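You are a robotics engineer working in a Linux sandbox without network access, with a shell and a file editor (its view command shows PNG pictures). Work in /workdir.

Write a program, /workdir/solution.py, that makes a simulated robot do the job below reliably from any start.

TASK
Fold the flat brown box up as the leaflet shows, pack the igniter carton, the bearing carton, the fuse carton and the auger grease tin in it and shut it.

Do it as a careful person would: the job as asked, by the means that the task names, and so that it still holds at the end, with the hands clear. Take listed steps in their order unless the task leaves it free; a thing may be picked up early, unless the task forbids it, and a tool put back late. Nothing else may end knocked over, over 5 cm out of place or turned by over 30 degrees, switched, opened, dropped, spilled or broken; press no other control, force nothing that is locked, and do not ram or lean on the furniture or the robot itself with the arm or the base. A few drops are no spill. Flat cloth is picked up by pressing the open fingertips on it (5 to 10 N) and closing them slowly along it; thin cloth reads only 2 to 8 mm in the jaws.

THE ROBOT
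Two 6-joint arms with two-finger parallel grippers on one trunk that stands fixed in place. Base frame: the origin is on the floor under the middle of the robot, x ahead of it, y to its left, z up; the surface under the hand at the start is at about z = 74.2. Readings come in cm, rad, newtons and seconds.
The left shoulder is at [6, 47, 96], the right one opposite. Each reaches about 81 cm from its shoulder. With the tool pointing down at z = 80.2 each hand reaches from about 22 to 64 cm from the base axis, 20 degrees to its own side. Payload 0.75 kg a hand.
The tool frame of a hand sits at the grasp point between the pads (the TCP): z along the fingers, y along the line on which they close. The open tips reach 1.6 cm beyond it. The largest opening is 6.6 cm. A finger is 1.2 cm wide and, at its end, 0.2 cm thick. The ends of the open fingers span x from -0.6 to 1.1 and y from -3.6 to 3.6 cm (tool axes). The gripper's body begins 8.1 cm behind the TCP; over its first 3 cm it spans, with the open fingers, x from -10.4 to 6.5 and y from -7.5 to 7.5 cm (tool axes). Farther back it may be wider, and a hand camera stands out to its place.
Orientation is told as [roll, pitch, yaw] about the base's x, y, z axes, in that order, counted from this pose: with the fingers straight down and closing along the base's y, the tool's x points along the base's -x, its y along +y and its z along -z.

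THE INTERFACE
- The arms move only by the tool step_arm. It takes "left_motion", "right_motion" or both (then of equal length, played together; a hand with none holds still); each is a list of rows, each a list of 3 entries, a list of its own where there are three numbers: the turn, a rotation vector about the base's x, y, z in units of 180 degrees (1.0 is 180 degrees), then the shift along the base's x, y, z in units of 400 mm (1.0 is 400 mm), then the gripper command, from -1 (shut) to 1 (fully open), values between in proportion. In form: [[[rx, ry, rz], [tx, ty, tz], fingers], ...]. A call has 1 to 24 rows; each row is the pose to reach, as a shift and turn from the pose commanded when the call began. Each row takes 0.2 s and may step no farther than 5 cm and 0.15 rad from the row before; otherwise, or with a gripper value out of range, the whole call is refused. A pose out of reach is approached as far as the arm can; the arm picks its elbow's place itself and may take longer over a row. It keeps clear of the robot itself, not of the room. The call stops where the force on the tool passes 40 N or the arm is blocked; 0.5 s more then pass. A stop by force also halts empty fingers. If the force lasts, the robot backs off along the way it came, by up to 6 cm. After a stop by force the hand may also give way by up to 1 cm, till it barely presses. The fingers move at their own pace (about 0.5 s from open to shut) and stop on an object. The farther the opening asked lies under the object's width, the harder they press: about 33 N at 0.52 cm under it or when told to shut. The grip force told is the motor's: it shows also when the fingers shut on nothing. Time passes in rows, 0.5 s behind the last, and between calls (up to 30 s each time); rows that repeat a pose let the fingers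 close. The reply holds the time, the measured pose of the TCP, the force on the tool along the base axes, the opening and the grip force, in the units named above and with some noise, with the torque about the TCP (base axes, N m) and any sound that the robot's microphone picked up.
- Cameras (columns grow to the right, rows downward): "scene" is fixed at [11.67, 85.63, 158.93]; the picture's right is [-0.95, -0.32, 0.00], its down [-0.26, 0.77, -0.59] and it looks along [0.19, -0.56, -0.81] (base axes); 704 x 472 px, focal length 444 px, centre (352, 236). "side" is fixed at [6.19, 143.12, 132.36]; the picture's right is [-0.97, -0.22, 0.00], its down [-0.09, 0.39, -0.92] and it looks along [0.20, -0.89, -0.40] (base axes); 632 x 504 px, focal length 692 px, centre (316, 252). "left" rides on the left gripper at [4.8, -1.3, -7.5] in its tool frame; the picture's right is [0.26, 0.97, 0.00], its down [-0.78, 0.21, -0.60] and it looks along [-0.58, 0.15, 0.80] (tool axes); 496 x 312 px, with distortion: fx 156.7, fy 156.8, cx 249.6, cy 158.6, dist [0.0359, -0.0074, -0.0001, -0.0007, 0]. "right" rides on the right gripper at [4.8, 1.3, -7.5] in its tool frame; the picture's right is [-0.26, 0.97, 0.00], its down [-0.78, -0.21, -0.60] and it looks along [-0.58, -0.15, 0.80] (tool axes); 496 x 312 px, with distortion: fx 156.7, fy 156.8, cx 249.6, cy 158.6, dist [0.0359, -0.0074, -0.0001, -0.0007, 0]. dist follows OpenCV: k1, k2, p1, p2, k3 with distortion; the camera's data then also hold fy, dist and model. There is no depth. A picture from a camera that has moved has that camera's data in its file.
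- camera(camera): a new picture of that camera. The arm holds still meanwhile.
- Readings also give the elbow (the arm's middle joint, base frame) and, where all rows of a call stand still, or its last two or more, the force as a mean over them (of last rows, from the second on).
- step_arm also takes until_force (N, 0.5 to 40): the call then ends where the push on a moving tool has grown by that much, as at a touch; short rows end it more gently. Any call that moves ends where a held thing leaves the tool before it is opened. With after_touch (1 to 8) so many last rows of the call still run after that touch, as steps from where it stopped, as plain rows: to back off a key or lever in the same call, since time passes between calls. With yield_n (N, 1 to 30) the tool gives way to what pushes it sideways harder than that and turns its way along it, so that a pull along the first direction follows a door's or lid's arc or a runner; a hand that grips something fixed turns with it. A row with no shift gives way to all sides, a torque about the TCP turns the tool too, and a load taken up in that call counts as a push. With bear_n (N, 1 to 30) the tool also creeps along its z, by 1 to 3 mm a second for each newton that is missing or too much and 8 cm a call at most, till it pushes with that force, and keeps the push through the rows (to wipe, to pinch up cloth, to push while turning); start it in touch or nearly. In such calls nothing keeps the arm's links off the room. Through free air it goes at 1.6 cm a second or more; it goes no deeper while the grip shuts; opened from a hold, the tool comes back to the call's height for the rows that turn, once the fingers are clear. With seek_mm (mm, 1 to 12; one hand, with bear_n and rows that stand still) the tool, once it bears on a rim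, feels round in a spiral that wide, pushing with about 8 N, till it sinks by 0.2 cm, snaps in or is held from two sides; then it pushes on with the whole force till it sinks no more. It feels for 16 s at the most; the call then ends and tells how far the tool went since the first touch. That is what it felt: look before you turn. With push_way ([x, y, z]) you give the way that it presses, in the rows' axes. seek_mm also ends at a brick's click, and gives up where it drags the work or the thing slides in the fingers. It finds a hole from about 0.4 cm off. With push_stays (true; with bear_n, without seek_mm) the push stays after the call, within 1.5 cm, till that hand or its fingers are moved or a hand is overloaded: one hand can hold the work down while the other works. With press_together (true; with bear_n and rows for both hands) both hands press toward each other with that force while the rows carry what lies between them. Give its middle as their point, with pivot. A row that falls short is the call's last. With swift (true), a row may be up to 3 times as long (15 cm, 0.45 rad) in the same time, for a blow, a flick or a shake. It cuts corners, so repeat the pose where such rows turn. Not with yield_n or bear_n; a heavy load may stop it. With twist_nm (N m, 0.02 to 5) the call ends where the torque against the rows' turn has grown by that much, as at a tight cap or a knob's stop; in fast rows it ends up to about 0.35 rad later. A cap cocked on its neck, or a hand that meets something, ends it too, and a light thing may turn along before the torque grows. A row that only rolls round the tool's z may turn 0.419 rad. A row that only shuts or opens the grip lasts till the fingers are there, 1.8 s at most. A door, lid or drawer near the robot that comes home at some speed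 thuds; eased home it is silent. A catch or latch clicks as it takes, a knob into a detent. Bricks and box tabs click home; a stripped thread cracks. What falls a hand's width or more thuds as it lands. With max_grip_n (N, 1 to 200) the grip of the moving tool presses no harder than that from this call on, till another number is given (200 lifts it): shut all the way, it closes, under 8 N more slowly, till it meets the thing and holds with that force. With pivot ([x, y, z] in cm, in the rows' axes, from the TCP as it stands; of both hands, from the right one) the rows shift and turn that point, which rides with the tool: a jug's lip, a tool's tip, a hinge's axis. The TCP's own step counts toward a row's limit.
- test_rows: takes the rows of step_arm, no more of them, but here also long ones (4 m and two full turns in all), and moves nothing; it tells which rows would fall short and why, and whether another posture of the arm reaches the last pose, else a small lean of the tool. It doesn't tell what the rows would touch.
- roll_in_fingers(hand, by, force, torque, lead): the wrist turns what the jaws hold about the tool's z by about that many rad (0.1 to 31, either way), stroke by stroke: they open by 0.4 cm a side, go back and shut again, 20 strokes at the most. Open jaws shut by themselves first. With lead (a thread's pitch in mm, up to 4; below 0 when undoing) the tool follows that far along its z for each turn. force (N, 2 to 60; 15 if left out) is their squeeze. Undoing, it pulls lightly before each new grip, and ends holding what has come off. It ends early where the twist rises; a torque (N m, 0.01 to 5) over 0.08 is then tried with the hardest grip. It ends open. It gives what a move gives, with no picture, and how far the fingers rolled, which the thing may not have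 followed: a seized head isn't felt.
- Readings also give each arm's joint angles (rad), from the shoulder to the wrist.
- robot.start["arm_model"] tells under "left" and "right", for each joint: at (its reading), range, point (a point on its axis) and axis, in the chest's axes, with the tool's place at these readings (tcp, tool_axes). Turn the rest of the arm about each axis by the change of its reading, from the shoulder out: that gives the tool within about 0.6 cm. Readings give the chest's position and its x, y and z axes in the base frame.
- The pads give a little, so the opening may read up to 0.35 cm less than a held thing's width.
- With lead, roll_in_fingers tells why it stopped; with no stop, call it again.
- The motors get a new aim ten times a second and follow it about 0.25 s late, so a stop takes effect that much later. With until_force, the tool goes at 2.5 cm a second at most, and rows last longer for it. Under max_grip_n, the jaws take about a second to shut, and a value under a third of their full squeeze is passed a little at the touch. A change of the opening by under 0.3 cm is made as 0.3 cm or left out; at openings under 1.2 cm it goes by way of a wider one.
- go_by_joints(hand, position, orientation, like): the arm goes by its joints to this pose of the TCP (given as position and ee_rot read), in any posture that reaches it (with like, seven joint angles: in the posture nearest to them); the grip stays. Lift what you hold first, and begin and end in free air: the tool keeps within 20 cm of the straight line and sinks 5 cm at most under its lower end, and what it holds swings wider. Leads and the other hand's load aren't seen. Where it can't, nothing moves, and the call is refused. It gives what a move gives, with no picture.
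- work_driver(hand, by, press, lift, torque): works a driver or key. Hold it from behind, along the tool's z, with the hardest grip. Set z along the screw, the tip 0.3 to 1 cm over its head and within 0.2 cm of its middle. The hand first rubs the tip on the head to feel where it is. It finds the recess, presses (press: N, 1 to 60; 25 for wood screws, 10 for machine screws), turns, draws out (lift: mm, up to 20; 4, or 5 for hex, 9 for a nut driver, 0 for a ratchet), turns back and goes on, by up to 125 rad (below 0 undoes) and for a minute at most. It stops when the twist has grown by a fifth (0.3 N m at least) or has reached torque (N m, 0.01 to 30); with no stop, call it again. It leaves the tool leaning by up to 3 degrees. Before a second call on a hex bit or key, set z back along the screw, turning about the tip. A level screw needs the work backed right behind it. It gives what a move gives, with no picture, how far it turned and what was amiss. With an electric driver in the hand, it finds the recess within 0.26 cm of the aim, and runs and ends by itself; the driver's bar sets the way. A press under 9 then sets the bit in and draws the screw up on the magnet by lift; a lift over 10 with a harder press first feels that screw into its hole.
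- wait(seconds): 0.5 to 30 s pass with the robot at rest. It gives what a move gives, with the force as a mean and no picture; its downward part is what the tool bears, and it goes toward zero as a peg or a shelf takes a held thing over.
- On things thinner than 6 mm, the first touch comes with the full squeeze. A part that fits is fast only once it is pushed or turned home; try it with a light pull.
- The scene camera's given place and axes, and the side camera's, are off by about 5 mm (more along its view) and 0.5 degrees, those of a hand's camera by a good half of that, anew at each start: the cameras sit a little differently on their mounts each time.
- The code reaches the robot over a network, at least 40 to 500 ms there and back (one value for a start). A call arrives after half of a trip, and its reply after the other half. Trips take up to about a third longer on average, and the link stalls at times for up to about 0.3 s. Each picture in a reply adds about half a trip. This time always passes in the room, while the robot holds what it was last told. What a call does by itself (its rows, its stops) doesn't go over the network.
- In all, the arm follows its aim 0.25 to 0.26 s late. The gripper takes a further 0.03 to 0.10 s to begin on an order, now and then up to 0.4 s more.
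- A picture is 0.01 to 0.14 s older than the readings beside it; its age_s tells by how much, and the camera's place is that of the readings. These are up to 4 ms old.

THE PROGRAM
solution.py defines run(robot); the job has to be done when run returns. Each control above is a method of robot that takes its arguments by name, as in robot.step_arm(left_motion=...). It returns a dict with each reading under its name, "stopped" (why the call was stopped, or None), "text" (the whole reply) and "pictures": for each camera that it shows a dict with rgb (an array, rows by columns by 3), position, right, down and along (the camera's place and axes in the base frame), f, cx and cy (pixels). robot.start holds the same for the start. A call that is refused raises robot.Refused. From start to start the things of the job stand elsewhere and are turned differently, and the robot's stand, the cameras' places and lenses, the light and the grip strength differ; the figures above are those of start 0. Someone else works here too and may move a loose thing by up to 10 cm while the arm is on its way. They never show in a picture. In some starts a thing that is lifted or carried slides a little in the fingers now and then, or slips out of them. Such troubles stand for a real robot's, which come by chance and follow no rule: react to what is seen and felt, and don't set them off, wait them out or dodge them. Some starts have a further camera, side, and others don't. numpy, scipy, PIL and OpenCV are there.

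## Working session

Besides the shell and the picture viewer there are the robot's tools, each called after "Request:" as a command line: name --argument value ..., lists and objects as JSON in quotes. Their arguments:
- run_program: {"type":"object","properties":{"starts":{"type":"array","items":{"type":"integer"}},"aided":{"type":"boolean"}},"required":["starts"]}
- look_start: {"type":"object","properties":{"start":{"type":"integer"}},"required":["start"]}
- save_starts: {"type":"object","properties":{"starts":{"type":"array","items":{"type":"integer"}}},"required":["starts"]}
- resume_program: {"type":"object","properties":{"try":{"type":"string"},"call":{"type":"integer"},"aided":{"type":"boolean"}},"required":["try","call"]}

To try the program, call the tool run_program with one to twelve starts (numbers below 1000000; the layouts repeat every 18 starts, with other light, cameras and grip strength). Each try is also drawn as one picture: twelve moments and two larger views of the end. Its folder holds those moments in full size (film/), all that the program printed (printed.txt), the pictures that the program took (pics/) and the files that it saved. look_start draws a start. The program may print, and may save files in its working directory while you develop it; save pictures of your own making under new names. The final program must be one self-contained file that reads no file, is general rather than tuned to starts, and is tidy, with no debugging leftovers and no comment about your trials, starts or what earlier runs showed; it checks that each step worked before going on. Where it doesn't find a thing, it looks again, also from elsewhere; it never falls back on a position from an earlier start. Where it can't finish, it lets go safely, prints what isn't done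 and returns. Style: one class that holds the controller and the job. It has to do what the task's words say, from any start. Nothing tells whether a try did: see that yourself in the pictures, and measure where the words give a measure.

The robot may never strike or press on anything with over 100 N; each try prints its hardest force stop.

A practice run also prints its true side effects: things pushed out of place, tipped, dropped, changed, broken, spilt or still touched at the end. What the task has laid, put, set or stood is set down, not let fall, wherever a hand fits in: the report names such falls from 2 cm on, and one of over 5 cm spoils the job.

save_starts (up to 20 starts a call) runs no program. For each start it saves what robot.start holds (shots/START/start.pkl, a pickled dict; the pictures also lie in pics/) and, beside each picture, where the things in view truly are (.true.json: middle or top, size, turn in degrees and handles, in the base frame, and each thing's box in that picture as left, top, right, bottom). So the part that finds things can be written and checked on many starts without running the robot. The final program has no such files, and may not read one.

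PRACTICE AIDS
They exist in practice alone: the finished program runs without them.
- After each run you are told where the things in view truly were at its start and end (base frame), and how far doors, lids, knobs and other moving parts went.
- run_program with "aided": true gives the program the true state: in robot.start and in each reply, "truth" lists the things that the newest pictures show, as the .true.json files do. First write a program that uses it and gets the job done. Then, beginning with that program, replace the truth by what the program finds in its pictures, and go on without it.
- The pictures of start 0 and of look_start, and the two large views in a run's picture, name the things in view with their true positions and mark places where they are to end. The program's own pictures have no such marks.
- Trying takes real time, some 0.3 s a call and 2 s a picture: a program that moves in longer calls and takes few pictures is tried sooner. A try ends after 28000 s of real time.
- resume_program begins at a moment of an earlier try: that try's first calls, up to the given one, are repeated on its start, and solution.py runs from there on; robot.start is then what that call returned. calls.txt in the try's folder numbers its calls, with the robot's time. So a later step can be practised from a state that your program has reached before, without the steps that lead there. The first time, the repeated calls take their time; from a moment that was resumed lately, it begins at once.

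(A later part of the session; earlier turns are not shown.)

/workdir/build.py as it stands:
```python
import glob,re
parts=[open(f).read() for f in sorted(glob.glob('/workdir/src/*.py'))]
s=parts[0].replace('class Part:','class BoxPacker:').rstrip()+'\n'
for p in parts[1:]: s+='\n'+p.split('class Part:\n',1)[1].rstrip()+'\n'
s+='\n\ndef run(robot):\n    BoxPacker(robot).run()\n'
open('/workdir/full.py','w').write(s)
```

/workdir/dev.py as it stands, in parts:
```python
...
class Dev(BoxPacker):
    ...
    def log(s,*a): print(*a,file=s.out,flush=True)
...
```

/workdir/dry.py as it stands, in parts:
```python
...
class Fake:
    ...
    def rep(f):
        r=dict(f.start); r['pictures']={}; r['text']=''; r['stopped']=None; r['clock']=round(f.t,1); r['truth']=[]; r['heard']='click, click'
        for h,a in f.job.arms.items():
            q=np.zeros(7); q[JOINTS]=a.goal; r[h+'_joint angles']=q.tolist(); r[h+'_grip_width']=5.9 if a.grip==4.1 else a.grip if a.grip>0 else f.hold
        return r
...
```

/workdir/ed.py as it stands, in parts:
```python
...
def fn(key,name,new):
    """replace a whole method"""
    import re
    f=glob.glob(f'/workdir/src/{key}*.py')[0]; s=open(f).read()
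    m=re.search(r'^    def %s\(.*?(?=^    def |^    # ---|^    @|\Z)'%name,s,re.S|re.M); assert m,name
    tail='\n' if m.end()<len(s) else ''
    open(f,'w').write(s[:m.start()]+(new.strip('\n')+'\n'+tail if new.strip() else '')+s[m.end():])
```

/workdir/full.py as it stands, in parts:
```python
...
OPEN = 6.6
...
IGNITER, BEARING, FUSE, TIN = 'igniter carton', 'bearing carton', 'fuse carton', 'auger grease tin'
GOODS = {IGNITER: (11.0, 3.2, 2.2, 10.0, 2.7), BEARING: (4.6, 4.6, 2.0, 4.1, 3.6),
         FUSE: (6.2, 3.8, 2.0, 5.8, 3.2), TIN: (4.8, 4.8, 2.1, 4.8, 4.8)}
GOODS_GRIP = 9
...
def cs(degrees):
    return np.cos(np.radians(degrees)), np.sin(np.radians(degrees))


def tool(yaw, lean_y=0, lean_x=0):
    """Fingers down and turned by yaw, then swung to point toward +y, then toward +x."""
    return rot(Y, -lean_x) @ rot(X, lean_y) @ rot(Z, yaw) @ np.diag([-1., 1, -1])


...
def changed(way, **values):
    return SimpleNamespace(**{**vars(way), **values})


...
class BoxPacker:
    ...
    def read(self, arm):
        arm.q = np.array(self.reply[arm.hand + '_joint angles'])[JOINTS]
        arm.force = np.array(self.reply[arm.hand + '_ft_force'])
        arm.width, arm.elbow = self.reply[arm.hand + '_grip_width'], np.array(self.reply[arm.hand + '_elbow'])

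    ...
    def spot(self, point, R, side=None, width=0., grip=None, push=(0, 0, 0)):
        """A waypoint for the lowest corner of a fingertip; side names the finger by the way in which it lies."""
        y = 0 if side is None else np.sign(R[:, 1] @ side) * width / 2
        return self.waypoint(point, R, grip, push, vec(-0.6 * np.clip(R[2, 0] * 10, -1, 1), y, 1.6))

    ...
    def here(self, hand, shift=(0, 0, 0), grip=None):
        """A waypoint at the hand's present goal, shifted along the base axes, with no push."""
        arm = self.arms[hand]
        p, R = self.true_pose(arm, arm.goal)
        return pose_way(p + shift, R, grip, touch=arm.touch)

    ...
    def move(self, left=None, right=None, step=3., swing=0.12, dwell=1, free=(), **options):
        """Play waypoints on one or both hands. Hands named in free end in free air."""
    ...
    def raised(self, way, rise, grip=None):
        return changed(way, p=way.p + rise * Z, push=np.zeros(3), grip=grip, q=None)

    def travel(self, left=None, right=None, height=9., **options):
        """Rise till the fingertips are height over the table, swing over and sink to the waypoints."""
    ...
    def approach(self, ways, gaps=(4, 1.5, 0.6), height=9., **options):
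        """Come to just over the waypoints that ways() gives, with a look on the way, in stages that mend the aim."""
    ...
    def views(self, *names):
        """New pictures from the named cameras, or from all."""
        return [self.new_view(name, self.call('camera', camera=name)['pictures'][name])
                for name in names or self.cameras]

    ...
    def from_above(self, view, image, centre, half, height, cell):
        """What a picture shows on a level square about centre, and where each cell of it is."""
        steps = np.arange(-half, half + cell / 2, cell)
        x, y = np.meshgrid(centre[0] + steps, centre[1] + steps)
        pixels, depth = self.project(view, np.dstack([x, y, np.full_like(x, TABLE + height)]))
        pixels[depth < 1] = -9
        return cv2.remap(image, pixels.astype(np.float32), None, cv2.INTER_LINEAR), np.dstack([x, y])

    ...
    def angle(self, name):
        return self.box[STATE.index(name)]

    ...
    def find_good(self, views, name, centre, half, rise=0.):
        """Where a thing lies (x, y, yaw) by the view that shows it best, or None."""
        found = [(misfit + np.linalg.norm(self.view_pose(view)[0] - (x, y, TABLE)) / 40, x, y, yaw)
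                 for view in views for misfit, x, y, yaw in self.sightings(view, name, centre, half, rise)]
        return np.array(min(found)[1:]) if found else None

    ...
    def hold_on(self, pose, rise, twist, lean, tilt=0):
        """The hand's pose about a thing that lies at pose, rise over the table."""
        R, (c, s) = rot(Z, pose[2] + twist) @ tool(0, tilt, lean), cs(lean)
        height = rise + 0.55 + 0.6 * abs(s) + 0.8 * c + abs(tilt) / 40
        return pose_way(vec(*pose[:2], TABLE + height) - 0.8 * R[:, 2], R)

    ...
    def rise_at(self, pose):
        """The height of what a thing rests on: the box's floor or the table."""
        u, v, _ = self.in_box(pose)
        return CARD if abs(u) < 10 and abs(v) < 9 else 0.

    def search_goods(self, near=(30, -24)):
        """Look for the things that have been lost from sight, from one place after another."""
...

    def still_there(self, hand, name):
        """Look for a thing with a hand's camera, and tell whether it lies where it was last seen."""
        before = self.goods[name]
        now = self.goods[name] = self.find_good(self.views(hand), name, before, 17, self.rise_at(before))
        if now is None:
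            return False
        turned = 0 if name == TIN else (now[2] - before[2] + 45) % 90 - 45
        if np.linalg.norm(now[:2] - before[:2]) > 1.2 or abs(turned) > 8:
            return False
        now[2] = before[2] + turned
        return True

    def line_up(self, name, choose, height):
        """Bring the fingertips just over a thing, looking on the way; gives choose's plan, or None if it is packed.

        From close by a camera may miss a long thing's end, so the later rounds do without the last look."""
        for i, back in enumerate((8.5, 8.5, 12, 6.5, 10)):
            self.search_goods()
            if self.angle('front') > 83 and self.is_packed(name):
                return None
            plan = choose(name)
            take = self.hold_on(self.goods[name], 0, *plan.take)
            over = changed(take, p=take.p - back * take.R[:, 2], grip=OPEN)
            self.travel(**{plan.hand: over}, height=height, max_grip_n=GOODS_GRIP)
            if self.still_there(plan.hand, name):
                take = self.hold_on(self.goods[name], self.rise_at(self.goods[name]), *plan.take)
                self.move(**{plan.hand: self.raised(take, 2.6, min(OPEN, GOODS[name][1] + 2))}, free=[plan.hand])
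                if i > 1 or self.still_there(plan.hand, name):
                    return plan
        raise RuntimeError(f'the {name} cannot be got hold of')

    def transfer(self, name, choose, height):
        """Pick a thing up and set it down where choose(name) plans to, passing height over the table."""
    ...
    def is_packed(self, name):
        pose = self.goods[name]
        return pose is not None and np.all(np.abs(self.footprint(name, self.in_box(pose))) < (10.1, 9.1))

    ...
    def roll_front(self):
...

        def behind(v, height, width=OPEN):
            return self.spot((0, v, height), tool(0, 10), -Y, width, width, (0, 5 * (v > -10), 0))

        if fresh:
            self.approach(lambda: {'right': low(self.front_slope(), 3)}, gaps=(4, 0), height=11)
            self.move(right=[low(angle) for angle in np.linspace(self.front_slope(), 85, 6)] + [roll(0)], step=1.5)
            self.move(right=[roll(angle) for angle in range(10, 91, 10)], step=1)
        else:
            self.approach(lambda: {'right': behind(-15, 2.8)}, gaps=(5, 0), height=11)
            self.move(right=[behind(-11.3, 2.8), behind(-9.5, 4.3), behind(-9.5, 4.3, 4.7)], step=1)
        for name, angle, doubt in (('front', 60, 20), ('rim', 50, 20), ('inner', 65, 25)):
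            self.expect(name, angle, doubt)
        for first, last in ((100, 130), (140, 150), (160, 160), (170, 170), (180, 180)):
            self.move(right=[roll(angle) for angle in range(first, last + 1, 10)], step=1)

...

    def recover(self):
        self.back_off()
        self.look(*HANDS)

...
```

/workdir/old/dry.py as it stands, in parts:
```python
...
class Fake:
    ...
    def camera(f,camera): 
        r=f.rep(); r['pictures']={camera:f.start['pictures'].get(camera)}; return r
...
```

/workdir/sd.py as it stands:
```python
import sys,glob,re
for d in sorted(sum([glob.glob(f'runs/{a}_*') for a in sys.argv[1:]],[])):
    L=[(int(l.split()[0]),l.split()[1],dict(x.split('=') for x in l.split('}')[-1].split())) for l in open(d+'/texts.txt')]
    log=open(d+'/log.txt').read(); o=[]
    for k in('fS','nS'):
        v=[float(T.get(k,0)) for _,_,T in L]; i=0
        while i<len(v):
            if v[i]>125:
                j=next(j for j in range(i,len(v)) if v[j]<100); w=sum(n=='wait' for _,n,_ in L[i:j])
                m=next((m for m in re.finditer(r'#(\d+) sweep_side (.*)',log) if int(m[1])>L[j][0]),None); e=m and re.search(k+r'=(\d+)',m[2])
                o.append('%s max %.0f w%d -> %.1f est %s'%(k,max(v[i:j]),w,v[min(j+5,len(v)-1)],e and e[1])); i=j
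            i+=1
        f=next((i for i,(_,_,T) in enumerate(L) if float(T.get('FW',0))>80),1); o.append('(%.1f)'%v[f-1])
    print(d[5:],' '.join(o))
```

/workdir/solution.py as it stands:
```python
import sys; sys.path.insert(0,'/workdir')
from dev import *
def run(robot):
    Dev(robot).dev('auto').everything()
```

```bash
cd /workdir && cat ed.py && ls runs | tail -20 && cat runs/081_start127/log.txt | tail -45 | cut -c1-260; cat dry.py
```

```text
"""ed.py: rep(file, old, new) helper"""
import glob
def rep(key,old,new):
    f=glob.glob(f'/workdir/src/{key}*.py')[0]; s=open(f).read()
    assert s.count(old)==1,(s.count(old),old)
    open(f,'w').write(s.replace(old,new))
def fn(key,name,new):
    """replace a whole method"""
    import re
    f=glob.glob(f'/workdir/src/{key}*.py')[0]; s=open(f).read()
    m=re.search(r'^    def %s\(.*?(?=^    def |^    # ---|^    @|\Z)'%name,s,re.S|re.M); assert m,name
    tail='\n' if m.end()<len(s) else ''
    open(f,'w').write(s[:m.start()]+(new.strip('\n')+'\n'+tail if new.strip() else '')+s[m.end():])
080_start13
080_start14
080_start15
080_start16
080_start17
080_start3
080_start4
080_start5
081_start110
081_start112
081_start120
081_start121
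081_start122
081_start123
081_start124
081_start125
081_start126
081_start127
081_start128
081_start129
resume None 0.012
== prepare saved 12 clock None real 24
== clear_the_table saved 24 clock None real 46
#38 drag 34.7 7.6 4.1 e[ 0.1 -0.3  0.1] q=0.99
#52 drag 33.3 7.3 1.6 e[ 0.  -0.2 -0.3] q=0.99
#69 calibrate 33.2 7.3 1.6 e[-0.1 -0.2 -0.2] q=1.00
#102 break_side 32.9 7.2 1.6 e[-0.1 -0.2 -0.3] q=0.99 fS=22
#127 sweep_side 32.6 7.5 1.2 e[-0.1 -0.2  0.1] q=0.98 fS=84 fFE=-10 fBE=-8
== far_side saved 127 clock None real 277
#141 carry 39.6 5.1 -0.7 e[-0.1 -0.2  0.1] q=0.99
#173 break_side 39.6 4.8 -0.8 e[-0.2 -0.2 -0.1] q=0.99 nS=25
#197 sweep_side 39.5 5.0 -0.6 e[-0.2 -0.3  0.2] q=0.98 nS=84 nFE=-10 nBE=-11
== near_side saved 197 clock None real 444
#211 carry 35.6 7.1 -0.7 e[-0.1 -0.2  0.1] q=0.98
#232 bend_ear 35.5 7.2 -0.6 e[-0.1 -0.2  0.2] q=0.98 fS=81 fFE=88~25(84)
#246 bend_ear 35.6 7.3 -0.3 e[-0.1 -0.2 -0.3] q=0.98 nFE=83~30(87)
== front_ears saved 247 clock 390.2 real 581
#266 lift_front 35.1 8.1 -1.2 e[-0.2 -0.1 -0.2] q=0.98 FW=30
   >> 281 stopped in row 5 (right hand): the held thing left the tool; the commanded pose is now the measured one
   >> 284 stopped in row 2 (right hand): the held thing left the tool; the commanded pose is now the measured one
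   >> 287 stopped in row 2 (right hand): the held thing left the tool; the commanded pose is now the measured one
   >> 288 stopped in row 1 (right hand): the held thing left the tool; the commanded pose is now the measured one
   >> 289 stopped in row 1 (right hand): the held thing left the tool; the commanded pose is now the measured one
TROUBLE 300 the right hand has come down on something ['close_front:1414', 'click_tabs:1408', 'move:343'] x=35.5 y=8.3 FW=34 WT=46 IW=81.8 fS=90.7 fFE=88.5 fBE=-9.4 nS=90 nFE=90.7 nBE=-10
#309 recover 35.4 9.5 0.0 e[-0.  -0.1  0. ] q=0.98 FW=19 WT=33~8 IW=70~8
#366 close_front 35.1 9.0 0.0 e[-0.  -0.2  0. ] q=0.98 WT=29~7(26) IW=55~7(59)
#423 close_front 34.7 8.7 0.1 e[-0.2 -0.1  0.1] q=0.98 WT=34~7(26)
#480 close_front 34.4 8.4 0.2 e[-0.1 -0.2  0.2] q=0.98 IW=52~6(59)
FAILED RuntimeError('rolling the front wall over did not succeed') ['fold_front:1422', 'attempt:1649']
x=34.5 y=8.6 FW=17.7 WT=25.9 IW=59.3 fS=82.1 fFE=83.8 fBE=-9.4 nS=83 nFE=86.4 nBE=-9.9
"""Dry run of solution.py on a purely kinematic stand-in: catches reach and Python errors, and near misses."""
import sys,pickle,os,json,glob
sys.path.insert(0,'/workdir')
from dev import *
N=sys.argv[1:] or ['4']
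class Fake:
    class Refused(Exception): pass
    def __init__(f,n):
        f.lo=None
        if n[0]=='r': return f.random(int(n[1:]))
        f.start=pickle.load(open(f'/workdir/shots/{n}/start.pkl','rb')); f.t=0; f.T={}; f.n=n
        for p in sorted(glob.glob(f'/workdir/shots/{n}/pics/*.true.json')):
            for t in json.load(open(p))['things']: f.T[t['name']]=t
    def random(f,k):
        g=np.random.default_rng(k); U=g.uniform; f.start=pickle.load(open(f'/workdir/shots/{k%18}/start.pkl','rb')); f.t=0
        s=BoxPacker(f); x,y,yaw=U(27,49),U(8,35),U(-25,25); pts=s.shape(np.r_[x,y,yaw,np.zeros(len(STATE)-3)])[0][:,:2]
        f.lo=y-U(60,66); f.x0=U(18,24) if x>35 else U(18,20.5); f.T={'flat brown box':dict(centre=(x,y),yaw=yaw)}
        while True:
            t=dict(centre=(max(60,x+U(26,38)),y+U(-10,17)),yaw=U(-104,-78)); leaf=np.array(mirrored([(21,-9.6),(21,9.6)]))@rot(Z,t['yaw'])[:2,:2].T+t['centre']
            if inside(leaf,pts[::3]).max()<-1 or U()<.02: break
        f.T['box leaflet']=t; P={}
        for name in GOODS:
            while True:
                p=vec(U(21.5,60),y-U(19,53),U(-180,180)); c=s.footprint(name,p)
                if np.hypot(*p[:2])<64.5 and c[:,0].min()>f.x0+.5 and inside(c,pts[::2]).max()<-2 and inside(cv2.convexHull(np.float32(pts))[:,0],c).max()<0 and inside(leaf,c).max()<-2 and all(gap_between(c,s.footprint(o,q))>2 for o,q in P.items()): break
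            P[name]=p; f.T[name]=dict(centre=p[:2],yaw=p[2])
        print('   box',vec(x,y,yaw).round(),'leaf',vec(*t['centre'],t['yaw']).round(),'lo',round(f.lo),*[p.round() for p in P.values()])
    def rep(f):
        r=dict(f.start); r['pictures']={}; r['text']=''; r['stopped']=None; r['clock']=round(f.t,1); r['truth']=[]; r['heard']='click, click'
        for h,a in f.job.arms.items():
            q=np.zeros(7); q[JOINTS]=a.goal; r[h+'_joint angles']=q.tolist(); r[h+'_grip_width']=5.9 if a.grip==4.1 else a.grip if a.grip>0 else f.hold
        return r
    hold=0
    def step_arm(f,**k):
        f.t+=.5+.2*max(len(v) for n,v in k.items() if n.endswith('motion'))
        if 'max_grip_n' in k and 'line_up' not in stack(): f.hold=5.9 if k['max_grip_n']<20 else .2
        return f.rep()
    def wait(f,seconds): f.t+=seconds; return f.rep()
def stack():
    f=sys._getframe(); o=[]
    while f: o.append(f.f_code.co_name); f=f.f_back
    return o
od=Dev.dev
def d(s,resume=None):
    resume=None if resume=='auto' else resume; F.job=s; od(s,resume); s.out=sys.stdout; s.lim={}; s.near={}; s.pics=0; s.dry=s.strict=True
    if resume: s.reply=F.rep()
    return s
Dev.dev=d
def save(s,tag=''):
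    print('==',tag,'calls',s.n,'pics',s.pics,'clock',round(F.t),*[h[0]+' j2<%d j3>%d j5>%d j4<%d j6<%d'%tuple(v) for h,v in s.lim.items()],*['%s %.1f %s'%(k,*v) for k,v in s.near.items()]); s.lim.clear(); s.near.clear()
Dev.save=save; Dev.learn=lambda *a:None
def views(s,*n): s.pics+=len(n) or 4; return []
Dev.views=views; Dev.fit=lambda s,*a,**k:True; Dev.borne_out=lambda *a:1.
def fb(s,v):
    t=F.T['flat brown box']; s.box[:3]=*t['centre'][:2],t['yaw']; F.pos={n:vec(*F.T[n]['centre'][:2],F.T[n]['yaw']) for n in GOODS}; return True
Dev.find_blank=fb
def mt(s,v):
    lo=min(p[1] for p in F.pos.values()); lo=F.lo or min(-30,lo-9); x0=getattr(F,'x0',21); s.table=np.float32([(x0,lo),(80,lo),(80,60),(x0,60)])
    t=F.T.get('box leaflet',dict(centre=(80,20),yaw=-90)); s.leaflet=np.float32(np.array(mirrored([(21,-9.6),(21,9.6)]))@rot(Z,t['yaw'])[:2,:2].T+t['centre'][:2])
Dev.map_table=mt
ob=BoxPacker.shut_lid
def sl(s): ob(s); s.expect('lid',92,1)
Dev.shut_lid=sl
obs=BoxPacker.break_side
def bs(s,end,k): obs(s,end,k); s.expect(end+' side',23,1)
Dev.break_side=bs
orf=BoxPacker.roll_front
def rf(s): orf(s); s.expect('front',90,1); s.expect('inner',99,1)
Dev.roll_front=rf
def fg(s,v,name,centre,half,rise=0):
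    f=sys._getframe(1)
    if f.f_code.co_name in('transfer','line_up','still_there'):
        F.hold=GOODS[name][1]
        if half==12:
            p=f.f_locals['plan']; print('  >',name[:5],F.pos[name].round(),'->',s.in_box(centre) if rise else centre,p.hand,p.take) if p.take[1:]!=(0,0) or p.hand=='left' else 0; F.pos[name]=np.array(centre)
    return F.pos[name].copy()
Dev.find_good=fg
Dev.back_off=lambda s:BoxPacker.back_off(s) if sys.exc_info()[1] is None else (print('BACK OFF',repr(sys.exc_info()[1]),[f.name for f in traceback.extract_tb(sys.exc_info()[2])]),sys.exit())
om=BoxPacker.play
def play(s,aims,o):
    who=[n for n in stack()[2:] if n not in('travel','approach','look','move','bear','play')][0]
    def note(k,v,lim):
        if v<lim and v<s.near.get(k,(99,))[0]: s.near[k]=(v,who)
    for row in aims:
        P={}
        for h,a in s.arms.items():
            p,R,g=row.get(h,(*a.aim,a.grip)); P[h]=s.hand_points(SimpleNamespace(p=p,R=R),max(g,0)); b=P[h][84:]
            P[h]=np.vstack([P[h],[p-R[:,2]*k+R@e for k in(12,16,20) for e in(3*X,-3*X,3*Y,-3*Y)]])
            if h in row:
                if (b[:,2]<84.5).any(): note(h[0]+'stand',b[b[:,2]<84.5,0].min()-18,1)
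                note(h[0]+'leaf',np.min(np.maximum(.36*(P[h][:,2]-TABLE)-inside(s.leaflet,P[h]),P[h][:,2]-101)) if s.leaflet is not None else 9,1.5)
        note('hands',np.linalg.norm(P['left'][:,None]-P['right'],axis=2).min(),4)
    return om(s,aims,o)
Dev.play=play
of=BoxPacker.aim_for
def af(s,arm,q,*a):
    d=np.degrees(q); v=s.lim.get(arm.hand,[-99,999,999,0,0]); s.lim[arm.hand]=[max(v[0],d[1]),min(v[1],d[2]),min(v[2],d[4]),max(v[3],abs(d[3])),max(v[4],abs(d[5]))]
    return of(s,arm,q,*a)
Dev.aim_for=af
if os.environ.get('JIT'):
    G=np.random.default_rng(int(os.environ['JIT']))
    def jit(name,tol):
        o=getattr(BoxPacker,name)
        def f(s,*a):
            b=s.box[:3].copy(); o(s,*a)
            if np.any(b!=s.box[:3]): s.box[:3]=a[-1]+G.uniform(-1,1,3)*tol
        setattr(Dev,name,f)
    jit('drag',vec(.7,1.5,3)); jit('carry',vec(.45,1.2,2.5))
    ofb=Dev.find_blank
    def fb2(s,v):
        for a in s.arms.values(): a.offset=np.radians(G.normal(size=6)*[1,.7,.7,2.5,2,3])
        return ofb(s,v)
    Dev.find_blank=fb2
os.makedirs('/tmp/dry',exist_ok=True); os.chdir('/tmp/dry')
import solution
for n in N:
    print('START',n); F=Fake(n)
    try: solution.run(F)
    except SystemExit: pass
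```

```bash
cd /workdir && cat > e1.py <<'EOF'
from ed import *
fn('3','still_there','''
    def still_there(self, name, view):
        """Look for a thing in a view, and tell whether it lies where it was last seen."""
        before = self.goods[name]
        now = self.goods[name] = self.find_good([view], name, before, 17, self.rise_at(before))
        if now is None:
            return False
        turned = 0 if name == TIN else (now[2] - before[2] + 45) % 90 - 45
        if np.linalg.norm(now[:2] - before[:2]) > 1.2 or abs(turned) > 8:
            return False
        now[2] = before[2] + turned
        return True

    def looks_the_same(self, name, earlier, later):
        """Whether the middle of a thing's top shows the same colours in two views, in light or in shade."""
        pose, patches = self.goods[name], []
        for view, half in ((later, 3.4), (earlier, 2.4)):
            rgb = self.from_above(view, view.rgb, pose, half, self.rise_at(pose) + GOODS[name][2], 0.12)[0]
            rgb = cv2.GaussianBlur(rgb, (0, 0), 1) + 8
            patches.append(rgb / rgb.sum(2, keepdims=True))
        return cv2.matchTemplate(*patches, cv2.TM_CCOEFF_NORMED).max() > 0.7
''')
fn('3','line_up','''
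    def line_up(self, name, choose, height):
        """Bring the fingertips just over a thing, looking on the way; gives choose's plan, or None if it is packed."""
        for back in (8.5, 8.5, 12, 6.5, 10):
            self.search_goods()
            if self.angle('front') > 83 and self.is_packed(name):
                return None
            plan = choose(name)
            take = self.hold_on(self.goods[name], 0, *plan.take)
            over = changed(take, p=take.p - back * take.R[:, 2], grip=OPEN)
            self.travel(**{plan.hand: over}, height=height, max_grip_n=GOODS_GRIP)
            far, = self.views(plan.hand)
            if self.still_there(name, far):
                take = self.hold_on(self.goods[name], self.rise_at(self.goods[name]), *plan.take)
                self.move(**{plan.hand: self.raised(take, 2.6, min(OPEN, GOODS[name][1] + 2))}, free=[plan.hand])
                near, = self.views(plan.hand)
                if self.looks_the_same(name, far, near) or self.still_there(name, near):
                    return plan
        raise RuntimeError(f'the {name} cannot be got hold of')
''')
rep('5','''        def behind(v, height, width=OPEN):
            return self.spot((0, v, height), tool(0, 10), -Y, width, width, (0, 5 * (v > -10), 0))
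''','''        def behind(angle, gap=0, width=OPEN):
            c, s = cs(angle)
            height = max(0.3, 4.9 * s - np.interp(angle, [60, 88], [1.3, 0.6]))
            return self.spot((0, -9.3 - 4.9 * c - gap, height), tool(0, 10), -Y, width, width, (0, 5 * (gap == 0), 0))
''')
rep('5','''            self.approach(lambda: {'right': behind(-15, 2.8)}, gaps=(5, 0), height=11)
            self.move(right=[behind(-11.3, 2.8), behind(-9.5, 4.3), behind(-9.5, 4.3, 4.7)], step=1)
''','''            self.approach(lambda: {'right': behind(self.angle('front'), 1.5)}, gaps=(6, 0), height=11)
            arc = [behind(angle) for angle in np.linspace(self.angle('front'), 88, 7)]
            self.move(right=arc + [behind(88, width=4.7)], step=1)
''')
s=open('dev.py').read()
a=s.index('    def still_there'); b=s.index('    def recover')
s=s[:a]+'''    def still_there(s,name,view):
        b=s.goods[name]; ok=super().still_there(name,view)
        if not ok: s.log('   >> MISS',s.n,name,'z%.1f'%s.here(view.camera.name).p[2],b,s.goods[name],s.seen[name]['centre'] if name in s.seen else '')
        return ok
    def looks_the_same(s,name,a,b):
        if getattr(s,'dry',0): return True
        ok=super().looks_the_same(name,a,b)
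        if not ok: s.log('   >> UNLIKE',s.n,name,s.goods[name],s.seen[name]['centre'] if name in s.seen else '')
        return ok
'''+s[b:]
open('dev.py','w').write(s)
s=open('dry.py').read()
s=s.replace("def views(s,*n): s.pics+=len(n) or 4; return []","def views(s,*n): s.pics+=len(n) or 4; return [None]*len(n)")
open('dry.py','w').write(s)
EOF
python3 e1.py && python3 build.py && awk 'length>120' full.py | head; python3 dry.py 4 r12 2>&1 | grep -v '^==' | tail -20
```

```text
START 4
  > auger [ 53. -12. -42.] -> [ 27.  -28.5   0. ] right (120, 12, 0)
  > beari [ 51. -25. 140.] -> [5.9 3.7 0. ] right (180, 12, 0)
START r12
   box [ 33.  34. -16.] leaf [  61.   42. -101.] lo -28 [  56.  -15. -179.] [ 42.  11. -87.] [ 38.  -1. -11.] [  57.    6. -112.]
  > ignit [  56.  -15. -179.] -> [ 27. -24.   0.] right (180, 22, 0)
  > fuse  [ 38.  -1. -11.] -> [ 38.  -24.5   0. ] right (0, 12, 0)
  > auger [  57.    6. -112.] -> [28. -4. 55.] left (60, 32, 0)
  > beari [ 42.  11. -87.] -> [ 51.  -24.5   0. ] right (180, 40, 0)
  > beari [ 51. -25.   0.] -> [5.9 3.7 0. ] right (0, 12, 0)
```

Request:
resume_program --try "081_start127" --call 247 --aided true

```text
start 127: the program ran to its end; ended at 659 s after 179 calls; force stops 0; side effects: none; picture: runs/082_start127/film.png
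truly, at the start (base frame, cm): flat brown box middle [43.3, 11.5, 74.3], turned 9.0 degrees; igniter carton middle [39.8, -28.2, 75.3], turned 156.0 degrees; flat brown box inside top [43.2, 11.7, 74.5], turned 9.0 degrees; bearing carton middle [59.5, -22.8, 75.2], turned 119.0 degrees; fuse carton middle [44.1, -19.2, 75.2], turned -176.0 degrees; auger grease tin middle [36.7, -40.7, 75.3], turned -98.0 degrees; flat brown box left front ear middle [32.8, -2.1, 74.3], turned to -0.0 degrees (shut 90.0, open 0.0); flat brown box left side middle [30.8, 9.5, 74.3], turned to 0.0 degrees (shut 90.0, open 0.0); flat brown box front wall middle [45.2, 0.1, 74.3], turned to -0.0 degrees (shut 90.0, open 0.0); flat brown box wall top middle [45.6, -2.7, 74.3], turned to -0.0 degrees (shut 90.0, open 0.0); flat brown box inner wall middle [46.1, -5.4, 74.3], turned to 0.0 degrees (shut 90.0, open 0.0); flat brown box left back ear middle [28.9, 20.9, 74.3], turned to 0.0 degrees (shut 90.0, open 0.0); flat brown box back wall middle [41.3, 23.0, 74.3], turned to -0.0 degrees (shut 90.0, open 0.0); flat brown box right front ear middle [57.6, 2.0, 74.3], turned to -0.0 degrees (shut 90.0, open 0.0); flat brown box right side middle [55.7, 13.6, 74.3], turned to 0.0 degrees (shut 90.0, open 0.0); flat brown box right back ear middle [53.8, 25.0, 74.3], turned to 0.0 degrees (shut 90.0, open 0.0)
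truly, at the end (base frame, cm): flat brown box middle [36.1, 13.3, 74.4], turned 2.0 degrees; igniter carton middle [39.8, -28.2, 75.3], turned 156.0 degrees; flat brown box inside top [36.1, 13.5, 74.5], turned 2.0 degrees; bearing carton middle [59.5, -22.8, 75.2], turned 119.0 degrees; fuse carton middle [27.4, -22.6, 75.2], turned -179.0 degrees; auger grease tin middle [36.7, -40.7, 75.3], turned -98.0 degrees; flat brown box inner wall middle [36.6, 1.1, 79.0], turned to 71.7 degrees (shut 90.0, open 0.0); flat brown box wall top middle [36.6, -0.4, 76.9], turned to 33.3 degrees (shut 90.0, open 0.0); flat brown box left front ear middle [28.9, 4.0, 77.1], turned to 86.4 degrees (shut 90.0, open 0.0); flat brown box front wall middle [36.5, 1.9, 75.5], turned to 27.2 degrees (shut 90.0, open 0.0); flat brown box right front ear middle [44.0, 4.5, 77.1], turned to 83.9 degrees (shut 90.0, open 0.0); flat brown box right back ear middle [46.5, 25.2, 76.7], turned to -9.4 degrees (shut 90.0, open 0.0); flat brown box back wall middle [35.6, 24.9, 74.4], turned to -0.0 degrees (shut 90.0, open 0.0); flat brown box left back ear middle [24.7, 24.4, 76.7], turned to -9.9 degrees (shut 90.0, open 0.0); flat brown box lid middle [35.2, 36.0, 74.3], turned to 0.0 degrees (shut 90.0, open 0.0); flat brown box right side middle [46.5, 13.7, 76.8], turned to 82.8 degrees (shut 90.0, open 0.0)
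truly, parts that move: flat brown box left front ear turns from 90 (shut) to 0 (open) degrees: -0 at the start, -26.5 to 160.4 on the way, 86.4 at the end; flat brown box left side turns from 90 (shut) to 0 (open) degrees: 0 at the start, 0 to 146.2 on the way, 83.6 at the end; flat brown box front wall turns from 90 (shut) to 0 (open) degrees: -0 at the start, -0.1 to 91.7 on the way, 27.2 at the end; flat brown box wall top turns from 90 (shut) to 0 (open) degrees: -0 at the start, -0 to 60.2 on the way, 33.3 at the end; flat brown box inner wall turns from 90 (shut) to 0 (open) degrees: 0 at the start, 0 to 121.8 on the way, 71.7 at the end; flat brown box left back ear turns from 90 (shut) to 0 (open) degrees: 0 at the start, -26.4 to 0 on the way, -9.9 at the end; flat brown box back wall turns from 90 (shut) to 0 (open) degrees: -0 at the start, -1.4 to 1.2 on the way, -0 at the end; flat brown box right front ear turns from 90 (shut) to 0 (open) degrees: -0 at the start, -26.2 to 158.9 on the way, 83.9 at the end
```

```bash
cd /workdir && cat runs/082_start127/log.txt | cut -c1-250 | tail -40; cat tx.py
```

```text
resume ('081_start127', 247) 0.0
#266 lift_front 35.1 7.9 -0.9 e[-0.1 -0.2 -0.2] q=0.98 FW=30 fS=84 fFE=85 fBE=-8 nS=82 nFE=85 nBE=-10
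   >> 281 stopped in row 5 (right hand): the held thing left the tool; the commanded pose is now the measured one
   >> 283 stopped in row 3 (right hand): the held thing left the tool; the commanded pose is now the measured one
   >> 285 stopped in row 2 (right hand): the held thing left the tool; the commanded pose is now the measured one
   >> 287 stopped in row 2 (right hand): the held thing left the tool; the commanded pose is now the measured one
   >> 289 stopped in row 2 (right hand): the held thing left the tool; the commanded pose is now the measured one
TROUBLE 300 the right hand has come down on something ['close_front:1429', 'click_tabs:1423', 'move:343'] x=35.4 y=8.3 FW=34.2 WT=52.2 IW=75.4 fS=90.7 fFE=88.3 fBE=-9.4 nS=90 nFE=90.5 nBE=-10
#309 recover 35.5 9.8 0.2 e[ 0.  -0.1  0.2] q=0.98 FW=21 WT=31~7 IW=72~7
   >> 325 stopped in row 2 (right hand): the held thing left the tool; the commanded pose is now the measured one
   >> 327 stopped in row 2 (right hand): the held thing left the tool; the commanded pose is now the measured one
TROUBLE 339 the right hand has come down on something ['close_front:1429', 'click_tabs:1423', 'move:343'] x=35.7 y=10.1 FW=34.3 WT=48.5 IW=79.2 fS=90.6 fFE=88.9 fBE=-9.4 nS=90.1 nFE=90.2 nBE=-10
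#348 recover 35.8 11.6 1.1 e[-0.  -0.1  0. ] q=0.97
   >> 366 stopped in row 2 (right hand): the held thing left the tool; the commanded pose is now the measured one
   >> 367 stopped in row 1 (right hand): the held thing left the tool; the commanded pose is now the measured one
   >> 368 stopped in row 1 (right hand): the held thing left the tool; the commanded pose is now the measured one
TROUBLE 379 the right hand has come down on something ['close_front:1429', 'click_tabs:1423', 'move:343'] x=35.8 y=11.6 yaw=1.86 FW=41.1 WT=43.2 IW=82.2 fS=90.5 fFE=89.7 fBE=-9.4 nS=90.1 nFE=91.9 nBE=-9.9
#388 recover 35.8 11.8 1.6 e[-0.1 -0.2 -0.3] q=0.98 FW=39 WT=40~3(33) IW=64~4(71)
   >> 405 stopped in row 2 (right hand): the held thing left the tool; the commanded pose is now the measured one
TROUBLE 417 the right hand has come down on something ['close_front:1429', 'click_tabs:1423', 'move:343'] x=35.9 y=12.2 yaw=2.15 FW=35.1 WT=47.6 IW=79.7 fS=90.3 fFE=90.1 fBE=-9.4 nS=89.7 nFE=91.8 nBE=-9.9
#426 recover 36.0 13.1 2.3 e[-0.1 -0.2  0.1] q=0.97 FW=23(27) WT=57~4(33) IW=51~4(72)
FAILED RuntimeError('rolling the front wall over did not succeed') ['fold_front:1437', 'attempt:1664']
x=36.1 y=13.3 yaw=2.15 FW=27.2 WT=33.3 IW=71.7 fS=82.8 fFE=83.9 fBE=-9.4 nS=83.6 nFE=86.4 nBE=-9.9
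import sys,glob,re
d=sorted(glob.glob(f'/workdir/runs/{sys.argv[1]}'))[-1]; a,b=int(sys.argv[2]),int(sys.argv[3]); hands=sys.argv[4] if len(sys.argv)>4 else 'lr'
last=None
for l in open(d+'/texts.txt'):
    m=re.match(r"(\d+) (\S+) (\S+) (\{.*\}) ?(.*)",l)
    if not m or not a<=int(m[1])<=b or m[2]=='camera': continue
    H=eval(m[4]); T=dict(x.split('=') for x in m[5].split()); ch=' '.join(f'{k}={v}' for k,v in T.items() if not last or last.get(k)!=v); last=T
    print(m[1],m[3][:9],*[h[0].upper()+' %.1f %.1f %.1f'%tuple(v[0])+' F%d,%d,%d'%tuple(v[1])+' w%.2f'%v[2] for h,v in H.items() if h[0] in hands],ch)
```

```bash
cd /workdir && python3 tx.py 082_start127 267 300 r | cut -c1-190; echo; python3 tx.py 081_start126 262 300 r | grep -E 'roll|click' | cut -c1-190; python3 sd.py 081 | cut -c1-200; python3 sd.py 079 | cut -c1-200
```

```text
267 play R -0.6 -12.3 22.2 F1,1,-2 w6.55 x=35.2 y=8.1 FW=29.3 fS=82.9 fFE=84 fBE=-9.4 nS=80.5 nFE=86.4 nBE=-10
271 play R -0.6 -12.2 22.4 F0,1,-1 w6.55 
272 play R -0.6 -12.2 22.4 F1,1,-2 w6.55 fS=82.8
273 play R -0.6 -12.2 22.4 F2,2,-2 w6.55 
274 play R 0.3 -21.2 7.5 F2,1,3 w1.46 
278 play R -0.0 -21.1 3.6 F1,0,2 w1.46 
279 play R -0.0 -9.0 9.3 F-3,-5,0 w1.42 x=35.3 y=8.2 FW=87.3 WT=5.8 IW=5 fS=81.8 fFE=89.1 nFE=89
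280 play R -0.1 -4.6 6.2 F-5,-9,14 w5.08 FW=91.7 WT=58.6 IW=20.3 fS=82.9 fFE=103 nS=82.8 nFE=104
281 play R -0.3 -5.5 1.8 F2,3,1 w4.21 FW=87.6 WT=56.6 IW=85.9 fS=86.3 fFE=89.3 nS=86.3 nFE=89.3
282 play R -0.3 -5.2 2.1 F-2,-2,0 w4.21 y=8.1 FW=86.9 WT=54.1 IW=82.3 fS=86.2 fFE=89.2 nS=86.2 nFE=89.2
283 play R -0.2 -6.2 1.7 F1,3,2 w3.26 FW=88.3 WT=52.7 IW=96.7 fS=86.4 fFE=89.4 nS=86.5 nFE=89.4
284 play R -0.2 -6.2 1.6 F1,1,3 w3.06 WT=52.6 IW=97.9 fS=86.5
285 play R -0.1 -6.8 1.5 F0,1,1 w2.54 y=8.2 FW=88.8 WT=53.1 IW=104 fS=86.9 fFE=89.5 nS=86.9 nFE=89.5
286 play R -0.1 -6.7 1.6 F-3,-5,3 w2.57 x=35.4 FW=88.7 WT=52.3 fS=87 nS=87
287 play R -0.1 -7.4 1.6 F1,2,1 w1.84 y=8.3 FW=89.6 WT=53.7 IW=114 fS=87.6 fFE=89.6 nS=87.6 nFE=89.6
288 play R -0.1 -7.4 1.6 F2,6,-2 w1.75 y=8.2 WT=52.6 fS=87.5
289 play R -0.0 -8.1 1.6 F2,2,0 w1.40 y=8.3 FW=90.3 WT=55.2 IW=119 fS=87.8 fFE=89.8 nS=87.8 nFE=89.8
290 play R -0.0 -8.1 1.7 F1,4,-6 w0.97 y=8.2 FW=90.5 WT=56.1 IW=121 fFE=90 nFE=90
291 play R -0.0 -8.0 2.0 F1,2,-3 w0.79 y=8.3 FW=90.6 WT=57.5 IW=122 fS=87.9 nS=87.9
292 play R 0.0 -8.1 1.9 F2,4,-3 w0.88 FW=90.5 WT=58.3 IW=121
293 play R 0.2 -8.1 0.6 F-1,-1,10 w0.92 WT=60 IW=120
294 play R 0.1 -8.2 0.6 F1,3,-4 w2.65 FW=89.7 WT=52.9 IW=116 fS=87.8 fFE=89.6 nS=87.8 nFE=89.6
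295 play R 0.5 -8.0 8.0 F-2,0,-2 w2.61 FW=51.3 WT=32.5 IW=70.4 fS=82.8 fFE=84 nS=83.7 nFE=86.6
296 play R -0.1 -8.3 7.0 F0,-2,2 w0.00 nS=83.6
297 play R -0.2 -8.3 5.7 F2,3,8 w0.00 FW=46.6 WT=35.4 IW=83.7 fS=86 fFE=87.3 nS=85.6 nFE=89
298 play R -0.2 -8.5 5.2 F3,3,18 w0.00 FW=43.6 WT=36.1 IW=88.7 fS=90.7 fFE=87.4 nS=90.3 nFE=89.2
299 play R -0.0 -8.4 7.0 F0,0,-3 w0.00 FW=43.2 WT=32.5 IW=70.4 fS=82.8 fFE=84 nS=83.7 nFE=86.6
300 play R 0.1 -8.6 4.4 F-7,-11,35 w4.23 FW=34.2 WT=52.2 IW=75.4 fS=90.7 fFE=88.3 nS=90 nFE=90.5

081_start110 fS max 143 w4 -> 84.5 est 86 (84.7) nS max 148 w4 -> 86.4 est 87 (84.7)
081_start112 fS max 146 w4 -> 82.6 est 84 (82.8) nS max 146 w4 -> 84.0 est 83 (81.9)
081_start120 fS max 147 w4 -> 81.7 est 83 (82.0) nS max 146 w4 -> 84.7 est 85 (82.3)
081_start121 fS max 147 w4 -> 87.4 est 89 (87.6) nS max 147 w4 -> 84.1 est 84 (83.2)
081_start122 fS max 147 w4 -> 83.0 est 85 (83.3) nS max 149 w4 -> 87.2 est 88 (85.7)
081_start123 fS max 146 w4 -> 86.7 est 88 (87.0) nS max 150 w3 -> 88.8 est 90 (86.1)
081_start124 fS max 145 w4 -> 82.0 est 84 (82.3) nS max 147 w4 -> 84.6 est 86 (84.5)
081_start125 fS max 146 w4 -> 83.0 est 85 (83.3) nS max 146 w4 -> 84.9 est 83 (84.3)
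081_start126 fS max 146 w4 -> 86.9 est 88 (87.2) nS max 146 w4 -> 84.0 est 85 (83.0)
081_start127 fS max 146 w4 -> 82.5 est 84 (82.8) nS max 146 w4 -> 83.4 est 84 (80.5)
081_start128 fS max 146 w4 -> 86.9 est 89 (87.2) nS max 148 w4 -> 86.1 est 87 (84.4)
081_start129 fS max 146 w4 -> 87.0 est 88 (87.2) nS max 150 w3 -> 88.7 est 88 (85.1)
079_start110 (0.0) (0.0)
```

```bash
cd /workdir && cat fr.py; python3 fr.py 081 | cut -c1-220; python3 fr.py 076 | cut -c1-200 | head -14; grep -n "lift_front\|close_front" runs/081_start120/log.txt | cut -c1-120
```

```text
import sys,glob,re
for d in sorted(sum([glob.glob(f'runs/{a}_*') for a in sys.argv[1:]],[])):
    try: L=[dict(x.split('=') for x in l.split('}')[-1].split()) for l in open(d+'/texts.txt') if 'step_arm' in l]
    except: continue
    g=lambda T,k:float(T.get(k,0))
    i=next((i for i,T in enumerate(L) if g(T,'FW')>80),None)
    if i is None: continue
    print(d[5:],'before fS %.1f nS %.1f fFE %.0f nFE %.0f FW %.0f |'%tuple(g(L[i-1],k) for k in('fS','nS','fFE','nFE','FW')),' '.join('%.0f/%.0f'%(g(T,'WT'),g(T,'IW')) for T in L[i+1:i+4]),'ears %.0f %.0f sides %.0f %.0f'%tuple(g(L[i+1],k) for k in('fFE','nFE','fS','nS')))
081_start110 before fS 84.7 nS 84.7 fFE 84 nFE 84 FW 30 | 78/14 98/40 97/61 ears 95 95 sides 87 87
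081_start112 before fS 82.8 nS 81.9 fFE 84 nFE 85 FW 30 | 67/22 97/44 97/61 ears 96 96 sides 85 85
081_start120 before fS 82.0 nS 82.3 fFE 83 nFE 84 FW 30 | 71/14 98/41 98/59 ears 103 101 sides 86 86
081_start121 before fS 87.6 nS 83.2 fFE 84 nFE 85 FW 31 | 80/13 98/40 97/60 ears 93 93 sides 87 87
081_start122 before fS 83.3 nS 85.7 fFE 84 nFE 85 FW 29 | 78/14 97/42 97/62 ears 95 95 sides 87 87
081_start123 before fS 87.0 nS 86.1 fFE 83 nFE 84 FW 30 | 78/13 97/43 97/61 ears 94 93 sides 87 87
081_start124 before fS 82.3 nS 84.5 fFE 85 nFE 86 FW 29 | 70/20 97/41 97/60 ears 97 97 sides 86 86
081_start125 before fS 83.3 nS 84.3 fFE 85 nFE 85 FW 30 | 67/14 98/36 98/58 ears 96 96 sides 84 84
081_start126 before fS 87.2 nS 83.0 fFE 84 nFE 85 FW 30 | 76/13 98/38 98/60 ears 96 97 sides 87 87
081_start127 before fS 82.8 nS 80.5 fFE 84 nFE 86 FW 29 | 59/22 58/83 55/81 ears 102 103 sides 83 83
081_start128 before fS 87.2 nS 84.4 fFE 84 nFE 84 FW 29 | 82/13 97/45 97/61 ears 93 93 sides 88 88
081_start129 before fS 87.2 nS 85.1 fFE 83 nFE 83 FW 31 | 77/13 97/40 98/61 ears 92 92 sides 86 86
076_start18 before fS 85.8 nS 86.8 fFE 85 nFE 85 FW 30 | 81/13 98/38 97/60 ears 94 91 sides 87 88
076_start19 before fS 84.2 nS 81.7 fFE 84 nFE 84 FW 28 | 75/16 98/38 97/61 ears 96 96 sides 86 86
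076_start20 before fS 87.6 nS 83.7 fFE 84 nFE 85 FW 30 | 73/13 98/38 98/58 ears 97 98 sides 86 86
076_start21 before fS 87.7 nS 83.5 fFE 84 nFE 84 FW 31 | 79/13 97/43 98/61 ears 92 93 sides 87 87
076_start22 before fS 86.9 nS 85.2 fFE 83 nFE 85 FW 30 | 77/13 97/42 97/61 ears 93 93 sides 86 86
076_start23 before fS 85.9 nS 83.7 fFE 84 nFE 86 FW 30 | 74/13 98/39 98/60 ears 97 97 sides 86 86
076_start24 before fS 87.0 nS 82.4 fFE 84 nFE 84 FW 29 | 68/16 98/39 98/58 ears 99 99 sides 85 85
076_start25 before fS 87.8 nS 84.9 fFE 85 nFE 85 FW 29 | 78/13 98/41 97/62 ears 92 96 sides 88 87
076_start26 before fS 85.6 nS 84.1 fFE 84 nFE 85 FW 29 | 86/13 98/48 97/61 ears 93 93 sides 88 88
076_start27 before fS 87.7 nS 83.4 fFE 84 nFE 84 FW 30 | 77/14 97/39 98/59 ears 93 94 sides 87 86
076_start28 before fS 86.7 nS 85.2 fFE 85 nFE 84 FW 31 | 79/13 97/42 97/61 ears 91 93 sides 87 87
076_start29 before fS 85.5 nS 83.4 fFE 85 nFE 85 FW 30 | 83/13 98/45 98/60 ears 95 95 sides 88 88
20:#306 lift_front 35.2 7.7 0.0 e[-0.5 -0.4  0.8] q=0.99 FW=31 fS=83 nS=82
23:#343 close_front 35.4 7.8 0.4 e[-0.4 -0.2  0.4] q=1.00 FW=90 WT=70~3(88) IW=100~4(91) fS=91 fFE=85(90) nS=85(89) nFE=
```

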